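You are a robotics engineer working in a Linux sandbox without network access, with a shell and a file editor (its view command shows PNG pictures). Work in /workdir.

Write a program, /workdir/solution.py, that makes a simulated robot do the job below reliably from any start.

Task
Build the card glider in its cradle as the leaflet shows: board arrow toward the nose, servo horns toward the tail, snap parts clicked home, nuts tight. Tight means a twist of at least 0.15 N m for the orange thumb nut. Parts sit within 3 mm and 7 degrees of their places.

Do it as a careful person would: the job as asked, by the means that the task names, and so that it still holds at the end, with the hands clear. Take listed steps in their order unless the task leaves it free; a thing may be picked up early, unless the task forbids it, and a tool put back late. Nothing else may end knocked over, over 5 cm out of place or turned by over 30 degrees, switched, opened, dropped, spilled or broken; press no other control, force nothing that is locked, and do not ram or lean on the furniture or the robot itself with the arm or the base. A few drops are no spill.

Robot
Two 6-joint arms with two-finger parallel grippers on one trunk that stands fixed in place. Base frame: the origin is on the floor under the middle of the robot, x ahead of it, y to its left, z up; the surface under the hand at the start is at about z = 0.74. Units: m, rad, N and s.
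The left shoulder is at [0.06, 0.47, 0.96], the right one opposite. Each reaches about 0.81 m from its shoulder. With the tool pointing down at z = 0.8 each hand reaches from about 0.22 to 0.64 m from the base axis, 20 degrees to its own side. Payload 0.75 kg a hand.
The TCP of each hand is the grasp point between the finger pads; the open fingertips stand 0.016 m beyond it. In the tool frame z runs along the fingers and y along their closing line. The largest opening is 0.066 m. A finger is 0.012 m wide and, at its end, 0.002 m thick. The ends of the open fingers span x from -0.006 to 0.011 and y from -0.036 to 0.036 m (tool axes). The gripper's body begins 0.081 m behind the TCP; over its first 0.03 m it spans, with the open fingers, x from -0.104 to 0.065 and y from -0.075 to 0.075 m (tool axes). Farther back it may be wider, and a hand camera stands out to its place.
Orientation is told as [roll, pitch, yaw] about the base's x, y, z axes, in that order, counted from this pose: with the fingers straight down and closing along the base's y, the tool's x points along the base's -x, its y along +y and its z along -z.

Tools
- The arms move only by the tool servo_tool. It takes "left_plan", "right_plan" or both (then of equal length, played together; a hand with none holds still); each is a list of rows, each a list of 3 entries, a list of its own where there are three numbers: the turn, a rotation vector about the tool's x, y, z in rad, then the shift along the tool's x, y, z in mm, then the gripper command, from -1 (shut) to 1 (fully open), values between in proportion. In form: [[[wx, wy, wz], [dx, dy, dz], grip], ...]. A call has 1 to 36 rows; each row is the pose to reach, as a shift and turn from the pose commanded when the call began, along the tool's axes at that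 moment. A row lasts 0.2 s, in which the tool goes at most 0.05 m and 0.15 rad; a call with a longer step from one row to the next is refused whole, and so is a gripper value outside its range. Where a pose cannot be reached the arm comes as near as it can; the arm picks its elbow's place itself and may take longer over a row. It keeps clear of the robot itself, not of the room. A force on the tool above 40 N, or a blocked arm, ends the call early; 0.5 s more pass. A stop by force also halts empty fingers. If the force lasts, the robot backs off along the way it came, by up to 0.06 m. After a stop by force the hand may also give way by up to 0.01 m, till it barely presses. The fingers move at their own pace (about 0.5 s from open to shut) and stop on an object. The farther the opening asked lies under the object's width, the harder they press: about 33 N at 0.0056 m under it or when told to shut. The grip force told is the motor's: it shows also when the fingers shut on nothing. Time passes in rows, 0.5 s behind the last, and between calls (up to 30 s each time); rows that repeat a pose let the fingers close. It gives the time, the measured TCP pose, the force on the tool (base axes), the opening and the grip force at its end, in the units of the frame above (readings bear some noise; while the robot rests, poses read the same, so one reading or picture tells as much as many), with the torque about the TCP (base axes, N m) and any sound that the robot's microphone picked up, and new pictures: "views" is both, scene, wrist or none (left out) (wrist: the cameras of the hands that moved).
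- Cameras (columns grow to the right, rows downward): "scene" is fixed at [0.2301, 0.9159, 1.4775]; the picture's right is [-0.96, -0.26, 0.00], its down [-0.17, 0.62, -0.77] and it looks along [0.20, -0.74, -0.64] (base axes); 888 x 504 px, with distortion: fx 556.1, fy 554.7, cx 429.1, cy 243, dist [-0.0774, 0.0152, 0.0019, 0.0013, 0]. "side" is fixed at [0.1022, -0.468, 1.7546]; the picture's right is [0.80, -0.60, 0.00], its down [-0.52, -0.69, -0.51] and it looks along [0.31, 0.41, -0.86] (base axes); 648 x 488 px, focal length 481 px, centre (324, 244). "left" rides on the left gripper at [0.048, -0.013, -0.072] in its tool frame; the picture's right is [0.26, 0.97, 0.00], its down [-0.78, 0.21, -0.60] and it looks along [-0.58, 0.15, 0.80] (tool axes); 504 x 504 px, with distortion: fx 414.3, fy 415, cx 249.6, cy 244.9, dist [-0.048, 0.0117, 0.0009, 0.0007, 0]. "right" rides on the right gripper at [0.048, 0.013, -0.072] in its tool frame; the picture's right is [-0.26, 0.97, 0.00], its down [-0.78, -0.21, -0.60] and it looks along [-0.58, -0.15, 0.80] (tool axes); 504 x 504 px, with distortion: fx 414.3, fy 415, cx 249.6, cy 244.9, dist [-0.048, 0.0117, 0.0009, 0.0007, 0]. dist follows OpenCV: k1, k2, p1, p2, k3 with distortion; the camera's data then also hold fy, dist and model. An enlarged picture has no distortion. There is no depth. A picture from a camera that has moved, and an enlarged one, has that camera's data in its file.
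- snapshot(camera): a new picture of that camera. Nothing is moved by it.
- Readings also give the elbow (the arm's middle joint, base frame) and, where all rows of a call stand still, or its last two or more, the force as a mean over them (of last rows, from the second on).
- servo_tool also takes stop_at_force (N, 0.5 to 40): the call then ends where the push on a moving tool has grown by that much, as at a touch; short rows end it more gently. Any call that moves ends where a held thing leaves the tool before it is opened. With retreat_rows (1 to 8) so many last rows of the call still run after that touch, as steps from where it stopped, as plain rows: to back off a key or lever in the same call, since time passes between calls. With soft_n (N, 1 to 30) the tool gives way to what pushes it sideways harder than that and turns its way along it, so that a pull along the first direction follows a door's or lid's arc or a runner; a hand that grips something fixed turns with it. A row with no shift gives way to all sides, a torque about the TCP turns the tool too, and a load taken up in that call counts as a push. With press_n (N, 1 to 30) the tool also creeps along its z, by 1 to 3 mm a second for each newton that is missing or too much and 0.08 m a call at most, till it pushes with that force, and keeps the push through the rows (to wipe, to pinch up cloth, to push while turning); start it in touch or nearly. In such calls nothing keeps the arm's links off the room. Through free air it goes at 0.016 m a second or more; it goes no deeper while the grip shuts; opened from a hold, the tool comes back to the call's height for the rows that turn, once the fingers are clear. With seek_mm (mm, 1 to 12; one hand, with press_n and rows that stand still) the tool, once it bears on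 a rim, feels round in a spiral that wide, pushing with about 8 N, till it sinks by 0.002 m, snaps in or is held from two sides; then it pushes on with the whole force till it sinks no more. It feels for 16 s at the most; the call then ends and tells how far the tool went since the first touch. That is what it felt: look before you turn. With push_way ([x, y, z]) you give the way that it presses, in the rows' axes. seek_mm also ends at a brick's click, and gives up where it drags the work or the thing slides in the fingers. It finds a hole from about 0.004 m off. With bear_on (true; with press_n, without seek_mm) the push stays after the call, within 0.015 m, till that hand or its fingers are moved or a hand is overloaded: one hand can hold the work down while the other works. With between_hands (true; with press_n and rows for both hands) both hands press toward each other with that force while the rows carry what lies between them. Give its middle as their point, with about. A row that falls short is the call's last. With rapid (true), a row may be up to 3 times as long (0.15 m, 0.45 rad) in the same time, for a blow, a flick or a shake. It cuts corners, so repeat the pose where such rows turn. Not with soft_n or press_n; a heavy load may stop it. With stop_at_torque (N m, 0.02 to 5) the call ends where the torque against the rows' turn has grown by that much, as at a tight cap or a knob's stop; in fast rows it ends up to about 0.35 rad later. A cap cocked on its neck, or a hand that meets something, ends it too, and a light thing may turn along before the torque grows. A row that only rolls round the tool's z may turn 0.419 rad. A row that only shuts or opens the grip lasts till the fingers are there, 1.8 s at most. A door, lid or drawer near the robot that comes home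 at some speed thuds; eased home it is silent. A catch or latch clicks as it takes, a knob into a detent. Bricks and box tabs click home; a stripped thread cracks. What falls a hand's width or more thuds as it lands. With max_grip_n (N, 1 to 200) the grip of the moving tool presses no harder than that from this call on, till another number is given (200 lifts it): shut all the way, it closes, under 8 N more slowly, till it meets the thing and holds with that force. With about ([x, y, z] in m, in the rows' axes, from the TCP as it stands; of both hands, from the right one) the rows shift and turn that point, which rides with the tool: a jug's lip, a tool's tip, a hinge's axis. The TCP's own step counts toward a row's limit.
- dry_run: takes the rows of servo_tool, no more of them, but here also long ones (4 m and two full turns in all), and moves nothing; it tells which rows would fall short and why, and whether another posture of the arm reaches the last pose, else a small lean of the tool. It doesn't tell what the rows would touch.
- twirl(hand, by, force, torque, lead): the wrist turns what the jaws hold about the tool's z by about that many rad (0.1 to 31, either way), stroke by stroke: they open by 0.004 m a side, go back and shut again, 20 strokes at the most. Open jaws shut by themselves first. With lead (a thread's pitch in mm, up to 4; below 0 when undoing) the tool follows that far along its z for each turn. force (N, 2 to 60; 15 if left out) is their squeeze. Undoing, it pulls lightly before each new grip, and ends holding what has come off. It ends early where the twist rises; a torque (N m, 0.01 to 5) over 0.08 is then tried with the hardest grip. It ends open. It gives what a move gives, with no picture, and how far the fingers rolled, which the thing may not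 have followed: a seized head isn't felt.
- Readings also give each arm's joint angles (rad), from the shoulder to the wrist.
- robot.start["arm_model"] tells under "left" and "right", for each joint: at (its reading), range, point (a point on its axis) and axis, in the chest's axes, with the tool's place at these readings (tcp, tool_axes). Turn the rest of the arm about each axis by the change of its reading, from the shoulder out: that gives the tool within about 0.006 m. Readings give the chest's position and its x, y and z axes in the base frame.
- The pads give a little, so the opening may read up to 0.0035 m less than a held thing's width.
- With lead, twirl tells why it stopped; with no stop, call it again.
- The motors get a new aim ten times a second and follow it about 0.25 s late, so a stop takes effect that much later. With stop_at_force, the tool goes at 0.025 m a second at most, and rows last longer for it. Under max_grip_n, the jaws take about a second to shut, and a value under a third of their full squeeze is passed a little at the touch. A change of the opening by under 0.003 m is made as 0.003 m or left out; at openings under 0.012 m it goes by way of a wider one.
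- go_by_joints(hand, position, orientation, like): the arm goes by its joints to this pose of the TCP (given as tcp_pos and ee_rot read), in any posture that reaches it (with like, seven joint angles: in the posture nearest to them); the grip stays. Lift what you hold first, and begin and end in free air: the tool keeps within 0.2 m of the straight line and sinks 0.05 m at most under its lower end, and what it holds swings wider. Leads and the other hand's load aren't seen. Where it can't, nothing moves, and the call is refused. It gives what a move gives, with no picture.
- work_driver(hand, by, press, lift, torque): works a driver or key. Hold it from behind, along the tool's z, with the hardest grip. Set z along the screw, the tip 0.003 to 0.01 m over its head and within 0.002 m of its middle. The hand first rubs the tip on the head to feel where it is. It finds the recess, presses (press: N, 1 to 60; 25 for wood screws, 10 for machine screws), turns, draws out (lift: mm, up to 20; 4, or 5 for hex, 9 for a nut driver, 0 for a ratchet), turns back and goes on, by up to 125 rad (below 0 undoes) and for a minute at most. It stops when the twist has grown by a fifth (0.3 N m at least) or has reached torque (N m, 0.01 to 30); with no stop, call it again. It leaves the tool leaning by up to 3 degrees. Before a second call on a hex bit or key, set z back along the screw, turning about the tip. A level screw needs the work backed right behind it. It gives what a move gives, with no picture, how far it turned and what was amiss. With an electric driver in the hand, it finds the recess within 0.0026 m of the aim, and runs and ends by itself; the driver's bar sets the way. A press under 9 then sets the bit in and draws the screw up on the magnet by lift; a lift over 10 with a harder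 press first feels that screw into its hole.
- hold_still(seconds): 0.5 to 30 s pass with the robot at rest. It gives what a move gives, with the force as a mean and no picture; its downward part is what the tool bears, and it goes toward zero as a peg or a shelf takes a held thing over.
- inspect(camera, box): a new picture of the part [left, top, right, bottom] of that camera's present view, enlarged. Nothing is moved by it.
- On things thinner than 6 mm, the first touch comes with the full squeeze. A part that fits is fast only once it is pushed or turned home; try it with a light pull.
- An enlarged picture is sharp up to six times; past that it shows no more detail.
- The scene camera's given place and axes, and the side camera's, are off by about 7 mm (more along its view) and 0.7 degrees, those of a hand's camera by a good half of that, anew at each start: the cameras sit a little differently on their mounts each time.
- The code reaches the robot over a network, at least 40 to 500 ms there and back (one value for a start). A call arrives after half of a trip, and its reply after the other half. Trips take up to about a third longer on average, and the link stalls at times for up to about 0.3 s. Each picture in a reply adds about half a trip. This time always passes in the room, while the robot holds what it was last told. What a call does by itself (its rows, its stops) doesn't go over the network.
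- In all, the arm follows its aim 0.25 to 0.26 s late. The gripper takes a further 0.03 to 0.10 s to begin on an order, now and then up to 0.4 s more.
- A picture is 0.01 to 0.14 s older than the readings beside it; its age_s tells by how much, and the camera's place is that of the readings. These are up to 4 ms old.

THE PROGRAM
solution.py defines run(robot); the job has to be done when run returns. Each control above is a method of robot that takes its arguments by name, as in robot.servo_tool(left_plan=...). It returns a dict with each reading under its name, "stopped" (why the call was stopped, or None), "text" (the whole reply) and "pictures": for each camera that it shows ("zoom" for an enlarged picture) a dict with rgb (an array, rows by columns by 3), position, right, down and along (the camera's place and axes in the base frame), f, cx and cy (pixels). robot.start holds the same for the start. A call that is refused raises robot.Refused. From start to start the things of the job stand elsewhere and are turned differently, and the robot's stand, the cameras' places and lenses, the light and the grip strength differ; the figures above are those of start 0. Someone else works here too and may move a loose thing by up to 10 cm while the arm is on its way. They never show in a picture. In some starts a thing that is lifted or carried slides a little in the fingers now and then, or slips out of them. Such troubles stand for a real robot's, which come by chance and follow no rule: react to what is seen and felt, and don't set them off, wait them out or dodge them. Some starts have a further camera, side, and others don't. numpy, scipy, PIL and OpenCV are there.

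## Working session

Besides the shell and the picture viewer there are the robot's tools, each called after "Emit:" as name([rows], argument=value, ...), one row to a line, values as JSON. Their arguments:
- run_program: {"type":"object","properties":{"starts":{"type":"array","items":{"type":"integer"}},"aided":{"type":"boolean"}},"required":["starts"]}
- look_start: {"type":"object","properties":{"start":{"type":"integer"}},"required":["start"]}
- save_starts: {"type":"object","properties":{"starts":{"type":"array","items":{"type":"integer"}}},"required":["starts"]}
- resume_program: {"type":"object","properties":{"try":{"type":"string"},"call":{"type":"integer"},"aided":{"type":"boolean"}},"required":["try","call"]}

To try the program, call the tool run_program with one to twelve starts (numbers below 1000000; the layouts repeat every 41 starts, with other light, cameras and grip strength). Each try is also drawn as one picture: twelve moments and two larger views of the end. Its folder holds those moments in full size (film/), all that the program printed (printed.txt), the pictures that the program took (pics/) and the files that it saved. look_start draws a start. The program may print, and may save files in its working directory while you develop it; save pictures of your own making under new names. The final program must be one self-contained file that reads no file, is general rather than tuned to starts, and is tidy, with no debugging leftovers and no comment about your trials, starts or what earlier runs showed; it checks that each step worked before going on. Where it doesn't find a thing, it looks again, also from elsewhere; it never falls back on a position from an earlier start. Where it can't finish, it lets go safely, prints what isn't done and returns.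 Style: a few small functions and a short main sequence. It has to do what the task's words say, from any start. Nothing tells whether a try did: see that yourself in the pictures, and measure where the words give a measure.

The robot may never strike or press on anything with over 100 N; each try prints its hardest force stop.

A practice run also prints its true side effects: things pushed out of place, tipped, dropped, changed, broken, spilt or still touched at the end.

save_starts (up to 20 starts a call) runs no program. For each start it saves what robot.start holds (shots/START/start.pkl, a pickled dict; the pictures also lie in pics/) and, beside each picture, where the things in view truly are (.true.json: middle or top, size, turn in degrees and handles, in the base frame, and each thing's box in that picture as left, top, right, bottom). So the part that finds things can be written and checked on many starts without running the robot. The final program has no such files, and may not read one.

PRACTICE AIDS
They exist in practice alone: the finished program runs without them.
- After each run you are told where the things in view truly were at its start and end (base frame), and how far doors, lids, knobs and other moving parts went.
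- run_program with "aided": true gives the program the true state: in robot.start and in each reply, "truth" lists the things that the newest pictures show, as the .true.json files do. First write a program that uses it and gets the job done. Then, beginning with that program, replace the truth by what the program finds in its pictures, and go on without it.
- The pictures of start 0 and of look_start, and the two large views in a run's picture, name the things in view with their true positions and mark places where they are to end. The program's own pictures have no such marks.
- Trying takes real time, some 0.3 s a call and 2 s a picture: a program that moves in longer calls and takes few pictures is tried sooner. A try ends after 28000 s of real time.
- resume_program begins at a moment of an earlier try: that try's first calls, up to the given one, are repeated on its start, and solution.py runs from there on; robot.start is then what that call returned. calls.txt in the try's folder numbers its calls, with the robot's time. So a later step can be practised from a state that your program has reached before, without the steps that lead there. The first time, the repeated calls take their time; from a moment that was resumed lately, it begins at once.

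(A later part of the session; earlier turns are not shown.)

View /workdir/tmp/a.png

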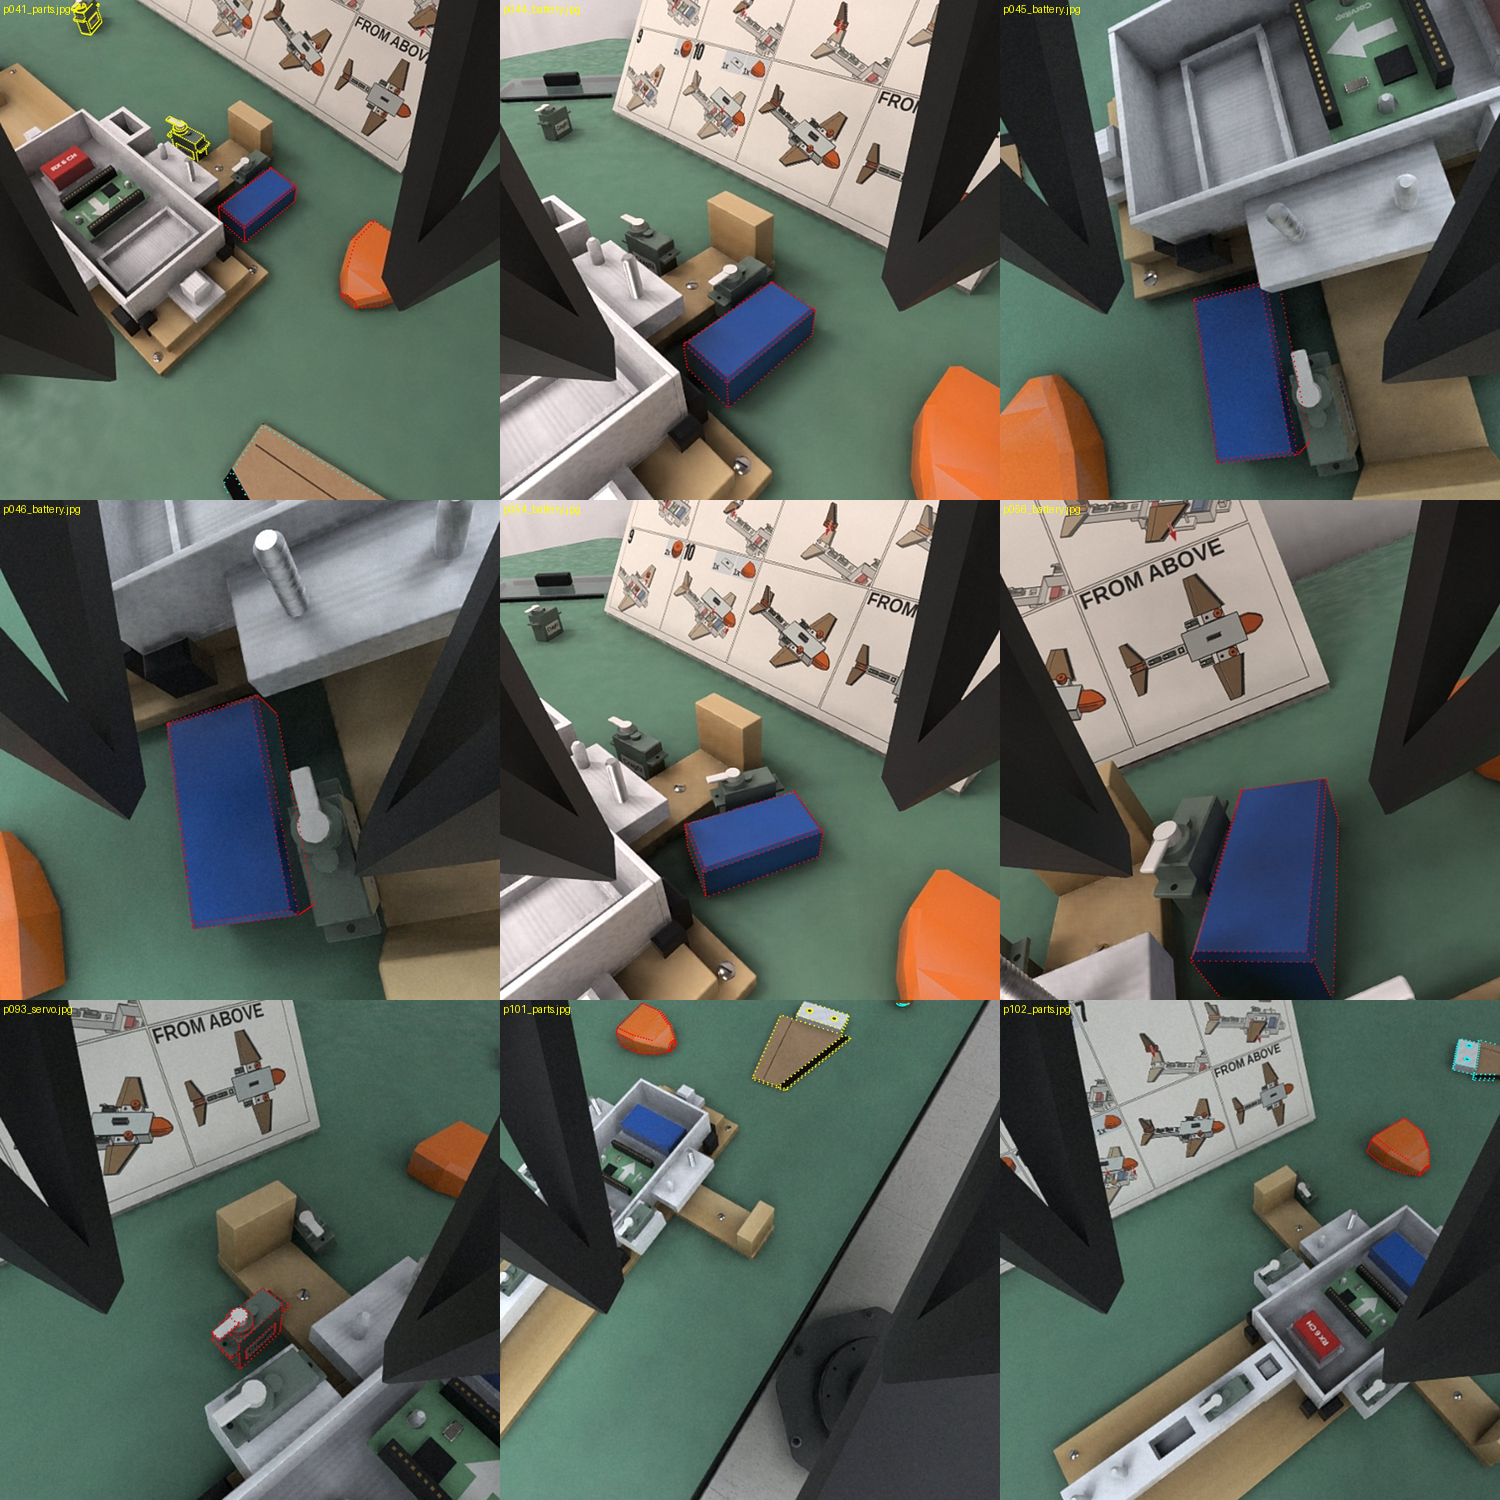

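```bash
cd /workdir; f=runs/023_start1/log.txt; awk '$1>=45 && $1<=60' $f | cut -c1-200; echo; awk '$1>=330' $f | cut -c1-200; echo ====4;  f=runs/023_start4/log.txt; awk '$1>=195 && $1<=245' $f | cut -c1-240
```

```text
  45 p019   146s swing right False 0 38.43
  47 p020   150s LOOSE missing [] [('battery', array([7.49, 8.34, 1.86, 0.13, 0.15])), ('nut', array([ 3.9 , 10.5 ,  1.47,  3.88,  0.1 ])), ('left wing', array([6.64, 8.98, 0.75, 1.16, 0.47])), ('rece
  47 p020   150s CHECKPOINT board real 230 cpu 62
  47 p020   150s swing right False 0 38.33
  48 p020   154s swing left False 0 30.55
  50 p021   158s again board 0.76 [2.53 7.60 -2.35 | -0.06 0.71 -0.62]
  50 p021   158s leaning 0.73 0.73 [-0.22 0.22 -0.36 | 0.14 0.21 -0.05] truth [-3.42  6.35 -4.53  0.09  0.12]
  50 p021   158s PLAN board
  50 p021   158s TROUBLE no board is within reach
  50 p021   158s CHECKPOINT trouble real 254 cpu 75
  51 p021   172s swing left False 0 29.18
  53 p022   174s again board 0.76 [-0.09 0.26 0.16 | -0.01 0.22 0.04]
  53 p022   174s leaning 0.73 0.73 [-0.02 0.02 -0.02 | 0.00 0.03 -0.00] truth [-3.29  6.12 -4.37  0.12  0.25]
  53 p022   174s PLAN board
  53 p022   174s TROUBLE no board is within reach
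  53 p022   174s CHECKPOINT trouble real 274 cpu 85
  54 p022   186s swing left False 0 30.86
  56 p023   189s again board 0.76 [0.08 -0.29 0.34 | -0.16 -0.28 0.10]
  56 p023   189s leaning 0.73 0.73 [-0.28 0.27 -0.43 | 0.13 0.17 -0.06] truth [-3.41  6.38 -4.03  0.22  0.3 ]
  56 p023   189s PLAN board | left w48 o54 c9.0 lean 15 at [633. 346.] | left w48 o62 c0.2 lean 15 at [470. 620.] | left w40 o54 c0.0 lean 8 at [470. 620.] | left w40 o54 c0.3 lean 8 at [410.  18.]
  56 p023   189s swing left False 35 7.76
  59 p024   205s again board 0.83 [-0.20 -0.35 0.64 | -0.00 -0.21 -0.01]

 330 p079   726s cradle left 0.83 218 [-1.00 -0.86 -1.00 | -0.21 -0.10 0.05] prior 1.85
 330 p079   726s boom 0.89 157 [0.00 0.11 1.12 | -0.00 -0.20 0.19]
 330 p079   726s held servo 0.45 0.53 208 [0.26 0.10 -4.37 | 0.47 -4.31 0.46]
 330 p079   726s OFF [-0.24 -1.03 37.95 | -0.57 -4.27 0.44]
 332 p080   730s cradle left 0.86 205 [-0.45 -0.50 -0.89 | -0.34 -0.10 0.04] prior 1.81
 332 p080   730s boom 0.87 180 [-0.19 -0.07 0.94 | 0.03 0.02 0.21]
 332 p080   730s held servo 0.53 0.50 209 [0.06 0.05 -0.36 | 0.10 -0.36 -0.24]
 332 p080   730s OFF [1.54 -0.32 25.82 | 0.28 -0.99 -0.12]
 332 p080   730s CHECKPOINT lined up real 1031 cpu 171
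 332 p080   730s    lower [-0.20 -1.50 25.82 | -0.99 -0.28 -0.12] lead 8 [-8.8, 6.3, 0.4]
 333 p080   732s    lower [-0.75 -0.97 22.94 | -0.82 -0.11 -0.20] lead 10 [-10.3, 9.1, 2.0]
 334 p080   734s    lower [-0.32 -0.17 21.48 | -0.54 -0.11 -0.26] lead 10 [-7.9, 6.3, 3.8]
 335 p080   736s    lower [0.57 -1.02 21.47 | -0.71 -0.28 -0.25] lead 12 [-2.6, 1.7, 3.2]
 336 p080   737s    lower [0.78 0.86 19.75 | -0.09 -0.16 0.38] lead 7 [-7.8, 6.4, 0.4]
 337 p080   739s    lower [0.49 0.91 18.85 | -0.03 -0.04 0.25] lead 8 [-9.4, 8.5, 0.8]
 338 p080   740s    lower [1.15 -1.04 18.73 | -0.32 -0.31 0.04] lead 10 [-3.1, 2.5, 2.5]
 339 p080   742s    lower [0.94 -1.15 18.53 | -0.32 -0.31 -0.08] lead 13 [-4.0, 3.9, 4.3]
 340 p080   743s    lower [0.80 -1.41 18.30 | -0.43 -0.14 0.13] lead 15 [-8.4, 7.3, 5.3]
 341 p080   745s    lower [0.78 -1.56 18.19 | -0.49 -0.14 0.13] lead 18 [-4.5, 3.7, 9.3]
 342 p080   747s    lower [0.52 -1.35 18.30 | -0.37 -0.03 0.13] lead 14 [-4.3, 4.5, 4.2]
 343 p080   748s    lower [0.49 -1.39 18.19 | -0.42 -0.01 -0.16] lead 18 [-6.7, 5.6, 7.7]
 344 p080   750s    lower [0.48 -1.25 18.32 | -0.13 0.09 -0.09] lead 15 [-7.2, 6.1, 6.4]
 345 p080   751s    lower [0.68 -1.22 18.24 | -0.08 -0.03 -0.14] lead 18 [1.3, -1.2, 10.9]
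 345 p080   751s    wiggle
 346 p080   759s    lower [0.81 -0.71 18.29 | 0.21 -0.14 -0.47] lead 18 [-0.5, 0.6, 9.8]
 347 p080   760s    lower [0.73 -0.74 18.27 | 0.16 -0.04 -0.25] lead 14 [3.8, -2.1, 9.3]
 348 p080   762s    lower [0.63 -0.74 18.27 | 0.16 -0.04 -0.25] lead 11 [2.7, -2.2, 7.5]
 348 p080   762s    wiggle
 349 p080   770s    lower [-1.11 2.27 14.45 | 0.79 0.46 -0.17] lead 5 [-0.9, 1.2, 1.3]
 350 p080   771s    lower [-1.86 1.94 10.97 | 0.90 0.63 -0.14] lead 6 [-3.6, 2.9, 4.3]
 351 p080   773s    lower [-0.31 0.68 7.71 | 0.48 0.53 0.18] lead 7 [-0.7, 1.2, 4.8]
 352 p080   774s    lower [-0.93 0.65 2.82 | 0.58 0.77 0.19] lead 5 [-4.2, 2.7, 3.6]
 353 p080   776s    lower [-0.48 0.72 1.53 | 0.57 0.66 0.19] lead 9 [-3.0, 2.3, 4.8]
 354 p080   777s    lower [0.33 0.52 0.85 | 0.63 0.38 -0.08] lead 11 [-2.2, 1.9, 6.3]
 354 p080   777s HEIGHT servo 0.85
 356 p081   779s cradle left 0.78 218 [-0.08 -1.08 -1.11 | -0.27 0.08 -0.21] prior 1.79
 356 p081   779s boom 0.81 232 [0.46 0.59 1.47 | -0.04 -0.64 0.24]
 356 p081   779s held servo 0.53 0.55 179 [-0.02 0.03 0.03 | 0.09 -0.97 -0.12]
 356 p081   779s OFF [-1.09 -0.28 -0.17 | -0.55 -0.02 -0.11]
 359 p082   785s cradle left 0.84 254 [-0.73 0.24 -1.29 | -0.34 0.09 -0.03] prior 1.78
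 359 p082   785s boom 0.83 396 [0.44 0.43 1.42 | 0.23 -0.39 0.07]
 359 p082   785s FINAL servo 0.56 0.57 [0.15 0.29 0.14 | 0.25 -1.19 -0.03] [0.55 0.38 0.39 | 0.42 -2.17 -0.01]
 359 p082   785s CHECKPOINT servo real 1128 cpu 173
 359 p082   785s swing left False 0 36.57
 361 p083   792s cradle left 0.74 154 [-0.27 -2.43 -1.31 | -0.15 -0.17 -0.15] prior 1.81
 361 p083   792s again servo 0.70 [-1.28 6.93 -1.27 | -0.29 -0.12 -0.20]
 361 p083   792s leaning 0.58 0.57 [-0.12 0.02 -0.42 | -0.09 -0.08 0.02] truth [-1.41  5.06 -1.99 -0.62  0.57]
 361 p083   792s again tailplane 0.00 [-313.41 -439.99 -749.30 | 1.16 -0.67 7.47]
 361 p083   792s PLAN servo | left w13 o19 c1.0 lean 31 at [429. 287.] | left w13 o27 c1.5 lean 30 at [410. 196.]
 361 p083   792s TROUBLE no clear way for the left arm
 361 p083   792s CHECKPOINT trouble real 1141 cpu 178
 361 p083   792s swing left False 0 30.16
 363 p084   798s cradle left 0.73 136 [0.16 -1.42 -1.01 | -0.06 -0.26 0.01] prior 1.79
 363 p084   798s again servo 0.70 [-0.05 0.17 1.06 | 0.54 0.67 0.25]
 363 p084   798s leaning 0.59 0.59 [-0.13 0.48 -0.76 | 0.90 0.08 -0.42] truth [-1.55  5.07 -0.92 -0.37  0.72]
 363 p084   798s again tailplane 0.00 [-313.41 -439.99 -749.30 | 1.16 -0.67 7.47]
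 363 p084   798s PLAN servo | left w13 o19 c1.0 lean 30 at [429. 287.] | left w13 o27 c1.5 lean 30 at [410. 196.]
 363 p084   798s TROUBLE no clear way for the left arm
 363 p084   798s CHECKPOINT trouble real 1150 cpu 181
 363 p084   798s swing left False 0 30.44
 365 p085   804s cradle left 0.72 136 [0.07 -0.80 -0.91 | -0.05 -0.27 0.04] prior 1.78
 365 p085   804s again servo 0.68 [-0.12 -0.44 0.64 | -0.42 -0.08 -0.67]
 365 p085   804s leaning 0.56 0.58 [0.08 -0.17 0.33 | -0.31 -0.14 0.13] truth [-1.37  5.37 -0.29 -1.04  0.29]
 365 p085   804s again tailplane 0.00 [-313.41 -439.99 -749.30 | 1.16 -0.67 7.47]
 365 p085   804s PLAN servo | left w13 o19 c1.0 lean 30 at [430. 287.] | left w13 o27 c1.5 lean 30 at [410. 196.]
 365 p085   804s TROUBLE no clear way for the left arm
 365 p085   804s CHECKPOINT trouble real 1161 cpu 185
 365 p085   804s swing left False 0 30.19
 367 p086   810s cradle left 0.71 134 [-0.02 -1.16 -1.02 | -0.07 -0.26 0.01] prior 1.77
 367 p086   810s again servo 0.61 [0.23 -0.52 0.18 | -0.87 0.05 0.62]
 367 p086   810s leaning 0.50 0.53 [-0.00 -0.19 -0.85 | -0.63 -0.18 0.41] truth [-1.58  5.66 -0.11 -0.42  0.59]
 367 p086   810s again tailplane 0.00 [-313.41 -439.99 -749.30 | 1.16 -0.67 7.47]
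 367 p086   810s PLAN servo | left w13 o19 c1.0 lean 30 at [429. 288.] | left w13 o27 c1.5 lean 30 at [410. 195.]
 367 p086   810s TROUBLE no clear way for the left arm
 367 p086   810s CHECKPOINT trouble real 1172 cpu 188
 367 p086   810s swing left False 0 30.34
 369 p087   816s cradle left 0.71 134 [-0.28 -0.77 -1.07 | -0.05 -0.30 0.03] prior 1.77
 369 p087   816s again servo 0.64 [-0.02 -0.15 0.37 | 0.23 0.06 -0.22]
 369 p087   816s leaning 0.53 0.53 [-0.31 -0.45 2.08 | -0.50 1.07 0.09] truth [-1.55  5.87  0.27 -0.64  0.38]
 369 p087   816s again tailplane 0.00 [-313.41 -439.99 -749.30 | 1.16 -0.67 7.47]
 369 p087   816s PLAN servo | left w13 o19 c1.0 lean 30 at [430. 288.] | left w13 o27 c1.5 lean 30 at [410. 195.]
 369 p087   816s TROUBLE no clear way for the left arm
 369 p087   816s CHECKPOINT trouble real 1182 cpu 192
 369 p087   816s swing left False 0 29.57
 370 p087   823s swing right False 0 50.00
 371 p087   824s CHECKPOINT end real 1190 cpu 192
====4
 197 p047   428s cradle right 0.58 657 [0.17 -0.01 0.06 | 0.00 0.04 -0.01] prior 1.78
 197 p047   428s held battery 0.56 0.56 309 [-0.19 -0.03 -3.78 | 0.09 -0.11 0.17]
 197 p047   428s OFF [4.03 -2.37 29.84 | -0.67 -0.05 0.79]
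 199 p048   431s cradle right 0.59 592 [0.16 0.09 0.03 | -0.06 -0.14 0.02] prior 1.78
 199 p048   431s held battery 0.41 0.42 342 [-0.11 0.07 -0.28 | -0.38 -0.79 -0.08]
 199 p048   431s OFF [-0.27 0.19 11.15 | -0.77 -0.34 -0.09]
 199 p048   431s CHECKPOINT lined up real 535 cpu 105
 199 p048   431s    lower [-0.18 -0.25 11.15 | 0.35 -0.76 -0.08] lead 1 [0.9, 0.7, 3.8]
 200 p048   434s    lower [-0.26 -0.47 8.65 | 0.35 -0.77 -0.10] lead 2 [-0.1, -0.2, 3.8]
 201 p048   435s    lower [-0.55 -0.58 7.44 | 0.34 -0.77 -0.11] lead 4 [-1.2, 0.7, 4.2]
 202 p048   437s    lower [-0.33 -0.36 5.26 | 0.45 -0.77 -0.22] lead 3 [-0.2, 1.4, 4.6]
 203 p048   438s    lower [-0.24 0.14 3.39 | 0.68 -0.67 -0.20] lead 3 [0.6, 1.8, 2.7]
 204 p048   440s    lower [0.09 -0.39 -0.41 | 0.67 -0.68 -0.23] lead 3 [-5.3, -5.9, 2.7]
 204 p048   440s HEIGHT battery -0.41
 206 p049   442s cradle right 0.61 497 [0.30 0.01 0.16 | -0.02 -0.08 -0.01] prior 1.78
 206 p049   442s held battery 0.46 0.43 310 [-0.09 -0.30 1.00 | 0.84 0.60 -0.13]
 206 p049   442s OFF [0.03 -0.72 1.54 | -0.23 0.08 -0.41]
 209 p050   447s cradle right 0.62 1029 [-0.01 0.35 -0.15 | -0.00 0.08 0.01] prior 1.76
 209 p050   447s FINAL battery 0.52 0.54 [-0.29 -0.58 1.29 | 0.11 0.95 -0.41] [-0.37 -0.78 1.66 | -0.28 1.01 -0.32]
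 209 p050   447s CHECKPOINT boom real 554 cpu 107
 209 p050   447s swing right False 0 28.79
 211 p050   454s swing left False 0 49.08
 213 p051   457s again boom 0.80 [4.28 4.72 -1.25 | 0.94 0.77 -179.38]
 213 p051   457s leaning 0.75 0.75 [-0.01 -0.05 -0.01 | -0.03 -0.00 0.01] truth [-4.13  6.88 -1.13  0.33 -0.21]
 213 p051   457s again tailplane 0.00 [-521.91 -222.29 -736.95 | -0.26 0.17 -30.99]
 213 p051   457s again hatch 0.55 [3.37 -1.46 -1.82 | 0.10 -0.40 -0.66]
 213 p051   457s PLAN boom | left w32 o53 c5.3 lean 26 at [490. 404.] | left w32 o46 c2.9 lean 60 at [470. 603.] | left w28 o42 c0.3 lean 11 at [470. 603.] | left w28 o42 c0.3 lean 8 at [462. 136.]
 213 p051   457s swing left False 0 36.83
 216 p052   470s again boom 0.81 [1.33 0.09 -0.93 | 0.24 -0.02 0.01]
 218 p053   474s again boom 0.76 [0.16 -0.66 0.19 | -0.47 -0.03 -0.12]
 219 p053   476s    close [0.32 -5.57 -0.69 | -1.42 -0.33 -0.24] [-7.8, 2.1, 2.8]
 220 p053   477s    close [0.51 -3.59 -0.09 | -0.72 -0.32 -0.26] [-6.8, 2.3, 2.8]
 221 p053   479s    close [0.01 -1.22 0.68 | -0.28 -0.31 0.31] [-7.5, 1.7, 3.9]
 222 p053   480s    close [0.30 -1.21 0.68 | -0.28 -0.30 0.31] [-7.3, 1.8, 4.2]
 224 p053   483s    close [0.98 -4.97 -0.12 | -1.46 -0.13 -0.13] [-7.5, 0.7, 6.1]
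 225 p053   485s    close [2.07 -3.32 0.26 | -0.86 -0.13 -0.19] [-5.7, 0.5, 3.0]
 226 p053   486s    close [1.95 -1.04 0.76 | -0.39 -0.29 0.26] [-6.6, 0.8, 5.3]
 227 p053   488s    close [1.81 -0.25 1.00 | -0.07 -0.23 0.39] [-3.4, 2.5, 4.2]
 229 p053   490s shut 29.40 32 [0.43 0.79 -0.54 | -0.08 -0.38 0.28]
 231 p054   493s held boom 0.08 0.44 138 [-6.89 -0.74 -2.96 | 0.52 -6.99 -1.29]
 231 p054   493s swing left False 120 7.21
 234 p054   502s    down [1.31 -4.02 -0.09 | -1.27 -0.06 0.41] [-8.3, -7.0, 6.6]
 235 p054   503s TROUBLE the boom slipped out of the fingers
 235 p054   503s CHECKPOINT trouble real 629 cpu 116
 236 p054   505s swing left False 0 28.41
 237 p054   509s    >> servo_tool None heard: thud, thud
 238 p055   510s   blob black [322.97  25.27] 257.82 [('hatch', 0.0)]
 238 p055   510s swing left False 0 50.00
 240 p056   514s   blob white [482.86 106.26] 6635.65 [('boom', np.float32(0.56))]
 240 p056   514s   blob black [460.82  99.77] 481.13 [('hatch', 0.0)]
 240 p056   514s swing left False 0 35.34
 242 p057   520s again boom 0.35 [-16.11 -7.31 11.00 | 0.53 126.89 127.56]
 242 p057   520s TROUBLE the boom is not where it was
 242 p057   520s CHECKPOINT trouble real 655 cpu 121
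 242 p057   520s swing left False 70 34.17
 244 p058   525s   blob white [293.54 495.09] 1407.85 [('boom', np.float32(0.44))]
 244 p058   525s   blob black [244.65 256.45] 503.07 [('hatch', 0.0)]
 244 p058   525s swing left False 0 32.40
```

```bash
cd /workdir; f=runs/023_start3/log.txt; awk '$1>=168 && $1<=262' $f | grep -v swing | cut -c1-240
```

```text
 170 p045   366s again boom 0.91 [-0.03 -0.09 -0.13 | 0.25 -0.77 179.72]
 170 p045   366s leaning 0.93 0.93 [0.05 -0.37 0.13 | -0.51 -0.02 -0.17] truth [ 0.72  3.07 -2.69  0.23 -0.58]
 170 p045   366s again hatch 0.63 [-7.50 -6.06 0.07 | -0.31 -0.02 -0.45]
 170 p045   366s PLAN boom | left w32 o51 c2.3 lean 22 at [509. 432.] | left w32 o46 c2.9 lean 60 at [530. 483.] | left w28 o42 c0.2 lean 8 at [530. 483.] | left w28 o42 c0.2 lean 0 at [461. 231.]
 172 p046   375s again boom 0.81 [0.39 -0.75 -0.89 | 0.82 0.09 -0.03]
 174 p047   378s again boom 0.80 [-0.18 -0.08 0.18 | -0.20 0.01 0.08]
 175 p047   380s    close [-2.21 -5.41 -2.79 | -0.84 0.50 0.16] [-5.4, 0.1, 4.6]
 176 p047   381s    close [-1.75 -2.96 -6.39 | -0.15 0.09 0.28] [6.2, 0.5, 2.1]
 177 p047   383s    close [-1.87 -2.83 -6.59 | -0.12 0.14 0.15] [-8.0, -1.1, 3.1]
 178 p047   384s    close [-2.08 -0.40 -7.86 | 0.54 -0.02 -0.16] [-11.1, -0.8, 4.1]
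 180 p047   387s    close [-3.63 -4.53 -5.58 | -1.00 0.53 0.46] [-2.8, 1.3, 4.5]
 181 p047   388s    close [-4.77 -3.35 -8.33 | -0.57 0.73 0.21] [-16.7, -1.0, 3.9]
 182 p047   390s    close [-2.51 -3.17 -9.09 | -0.36 0.23 0.42] [1.0, 1.0, 5.9]
 183 p047   391s    close [-2.48 -3.15 -9.19 | -0.27 0.16 0.41] [3.8, 0.5, 7.5]
 185 p047   394s shut 31.70 32 [0.07 0.14 10.11 | 0.14 0.09 -0.26]
 187 p048   396s held boom 0.09 0.10 191 [0.10 -0.04 0.92 | 0.05 -0.08 0.06]
 187 p048   396s TROUBLE the boom sits badly in the fingers
 187 p048   396s CHECKPOINT trouble real 481 cpu 98
 190 p048   402s    down [1.71 -4.21 2.47 | -0.68 -0.33 0.13] [-4.5, 1.3, 3.6]
 191 p048   404s    down [1.65 -2.78 0.58 | -0.30 -0.44 -0.10] [-5.1, 0.2, 3.3]
 192 p048   405s    down [0.35 -0.86 -3.36 | -0.03 -0.00 -0.17] [-12.6, -1.4, 3.1]
 193 p048   406s    down [0.35 -0.86 -3.56 | -0.03 -0.00 -0.17] [-12.1, -0.5, 5.7]
 194 p048   408s    down [0.53 -0.78 -3.65 | -0.07 0.14 0.02] [-16.5, -0.3, 10.1]
 199 p049   416s again boom 0.78 [-4.44 -2.08 28.07 | 175.57 -0.44 22.41]
 199 p049   416s leaning 0.83 0.82 [5.66 0.08 -0.13 | -0.55 0.05 0.65] truth [ -9.81 -16.18  -3.24  -0.54   3.02]
 199 p049   416s PLAN boom | left w32 o46 c1.3 lean 41 at [498. 419.] | left w32 o46 c1.7 lean 45 at [530. 477.] | left w28 o42 c0.2 lean 8 at [530. 477.] | left w28 o42 c0.2 lean 0 at [461. 231.]
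 201 p050   426s again boom 0.35 [-6.18 -1.87 2.41 | 2.16 -0.16 0.19]
 203 p051   428s again boom 0.42 [-0.50 -0.57 -0.05 | 0.28 0.27 0.30]
 204 p051   430s    close [-0.69 -2.41 -0.74 | -0.96 0.13 0.36] [-7.7, 4.4, 4.9]
 205 p051   432s    close [0.62 -2.01 -0.72 | -0.54 -0.01 -0.08] [-8.5, 5.5, 4.7]
 206 p051   433s    close [0.71 -2.03 -0.65 | -0.58 0.12 -0.27] [-6.6, 3.4, 2.6]
 207 p051   435s    close [1.67 -0.93 0.14 | -0.45 -0.16 -0.11] [-2.2, 1.8, 2.8]
 209 p051   438s    close [-0.70 -3.75 0.61 | -0.78 0.12 0.22] [-8.1, 4.1, 5.6]
 210 p051   439s    close [1.07 -2.65 0.06 | -0.69 -0.09 0.03] [-8.3, 4.1, 4.5]
 211 p051   440s    close [1.11 -1.84 1.16 | -0.19 0.07 -0.01] [-8.6, 5.3, 5.4]
 212 p051   442s    close [1.51 -1.73 1.29 | -0.18 -0.01 0.07] [0.3, -1.5, 2.5]
 214 p051   444s shut 0.00 32 [1.25 2.35 -0.95 | -0.08 0.11 -0.04]
 216 p051   448s TROUBLE the fingers missed the boom
 216 p051   448s CHECKPOINT trouble real 530 cpu 105
 219 p052   454s again boom 0.73 [12.40 2.82 -1.52 | -0.12 -1.39 179.78]
 219 p052   454s leaning 0.65 0.64 [-0.10 -0.38 -0.06 | -0.06 -0.07 0.45] truth [-14.52 -12.84  -2.54 179.41  -0.31]
 219 p052   454s again servo 0.00 [227.98 -479.29 -746.27 | 0.67 -0.58 67.22]
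 219 p052   454s PLAN boom | left w32 o46 c1.7 lean 37 at [493. 423.] | left w32 o46 c1.7 lean 45 at [530. 483.] | left w28 o42 c0.2 lean 8 at [530. 483.] | left w28 o42 c0.2 lean 0 at [461. 231.]
 221 p053   465s again boom 0.61 [2.46 0.13 -1.58 | 0.52 -0.06 -0.01]
 223 p054   468s again boom 0.48 [0.13 0.48 0.27 | -0.02 0.20 -0.07]
 224 p054   470s    close [0.26 -3.06 -0.41 | -1.05 -0.09 0.14] [-6.0, 1.8, 5.9]
 225 p054   471s    close [0.75 -3.01 -0.39 | -0.84 0.04 -0.03] [-4.6, 3.0, 4.2]
 226 p054   472s    close [0.19 0.05 0.33 | 0.16 0.20 0.08] [-6.4, 3.5, 3.6]
 227 p054   474s    close [1.98 -5.08 0.57 | -1.18 -0.30 0.10] [-5.3, 0.5, 5.5]
 228 p054   475s    close [0.54 -2.91 -0.49 | -0.74 0.55 -0.09] [-4.6, 2.1, 3.2]
 229 p054   477s    close [0.30 -0.98 -0.19 | -0.27 0.29 0.50] [-5.5, 2.8, 5.5]
 230 p054   478s    close [0.48 -0.99 -0.19 | -0.10 0.46 0.04] [-0.6, 1.3, 1.5]
 232 p054   481s shut 0.00 32 [0.30 -1.11 -0.05 | -0.23 0.39 0.13]
 234 p054   484s TROUBLE the fingers missed the boom
 234 p054   484s CHECKPOINT trouble real 576 cpu 112
 237 p055   491s again boom 0.89 [-2.62 -0.27 23.13 | -0.24 179.87 -0.57]
 237 p055   491s leaning 0.90 0.90 [0.06 -0.24 0.03 | 0.04 -0.04 -0.31] truth [ 1.06  2.94 -2.46 -0.58  0.17]
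 237 p055   491s PLAN boom | left w32 o46 c0.8 lean 30 at [478. 407.] | left w32 o46 c2.2 lean 52 at [530. 483.] | left w28 o42 c0.2 lean 8 at [530. 483.] | left w28 o42 c0.2 lean 0 at [461. 231.]
 239 p056   501s again boom 0.74 [1.02 -1.08 -1.74 | 0.61 0.29 0.31]
 241 p057   504s again boom 0.63 [-0.07 0.43 0.46 | -0.16 -0.22 0.13]
 242 p057   505s    close [-3.09 -4.08 -3.87 | -0.61 0.45 -0.16] [20.7, 0.1, -6.3]
 243 p057   507s    close [-1.40 -3.10 -5.07 | -0.30 -0.11 -0.16] [20.6, 0.4, -5.3]
 244 p057   508s    close [-0.95 -2.31 -5.76 | 0.04 -0.13 0.03] [19.1, 0.3, -4.4]
 245 p057   510s    close [-0.61 -1.01 -5.65 | 0.04 -0.27 -0.09] [13.2, 0.6, -4.1]
 247 p057   512s    close [-0.99 -4.26 -0.41 | -0.76 0.02 -0.07] [14.9, 0.4, -3.5]
 248 p057   514s    close [-1.29 -3.39 -0.49 | -0.57 0.11 -0.08] [-4.9, -0.3, -0.6]
 249 p057   515s    close [-0.02 -1.82 -1.66 | -0.04 -0.26 -0.19] [9.3, 0.9, -2.4]
 250 p057   516s    close [-0.02 -1.82 -1.56 | -0.04 -0.26 -0.19] [8.6, -0.3, -1.4]
 252 p057   519s shut 30.40 32 [0.03 1.17 2.00 | -0.08 0.23 -0.07]
 254 p058   522s held boom 0.64 0.64 231 [0.42 0.11 0.04 | 0.10 0.16 -0.06]
 257 p058   532s    down [-1.10 -2.48 0.24 | -0.88 0.31 0.08] [-8.7, -4.1, 4.3]
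 258 p058   533s    down [0.22 -1.60 -3.74 | -0.40 -0.10 0.28] [-9.6, -3.3, 5.7]
 259 p058   535s    down [0.85 -1.19 -3.88 | -0.28 -0.14 0.33] [-5.8, -0.9, 8.8]
 262 p058   539s CHECKPOINT set down real 646 cpu 119
```

```bash
cd /workdir; dev/m 3 500 runs/023_start3/ov/p045_boom.jpg runs/023_start3/ov/p047_boom.jpg runs/023_start3/ov/p048_held.jpg runs/023_start3/ov/p049_boom.jpg runs/023_start3/ov/p052_boom.jpg runs/023_start3/ov/p054_boom.jpg runs/023_start4/ov/p051_boom.jpg runs/023_start4/ov/p053_boom.jpg runs/023_start4/ov/p054_held.jpg
```

```text
(no output)
```

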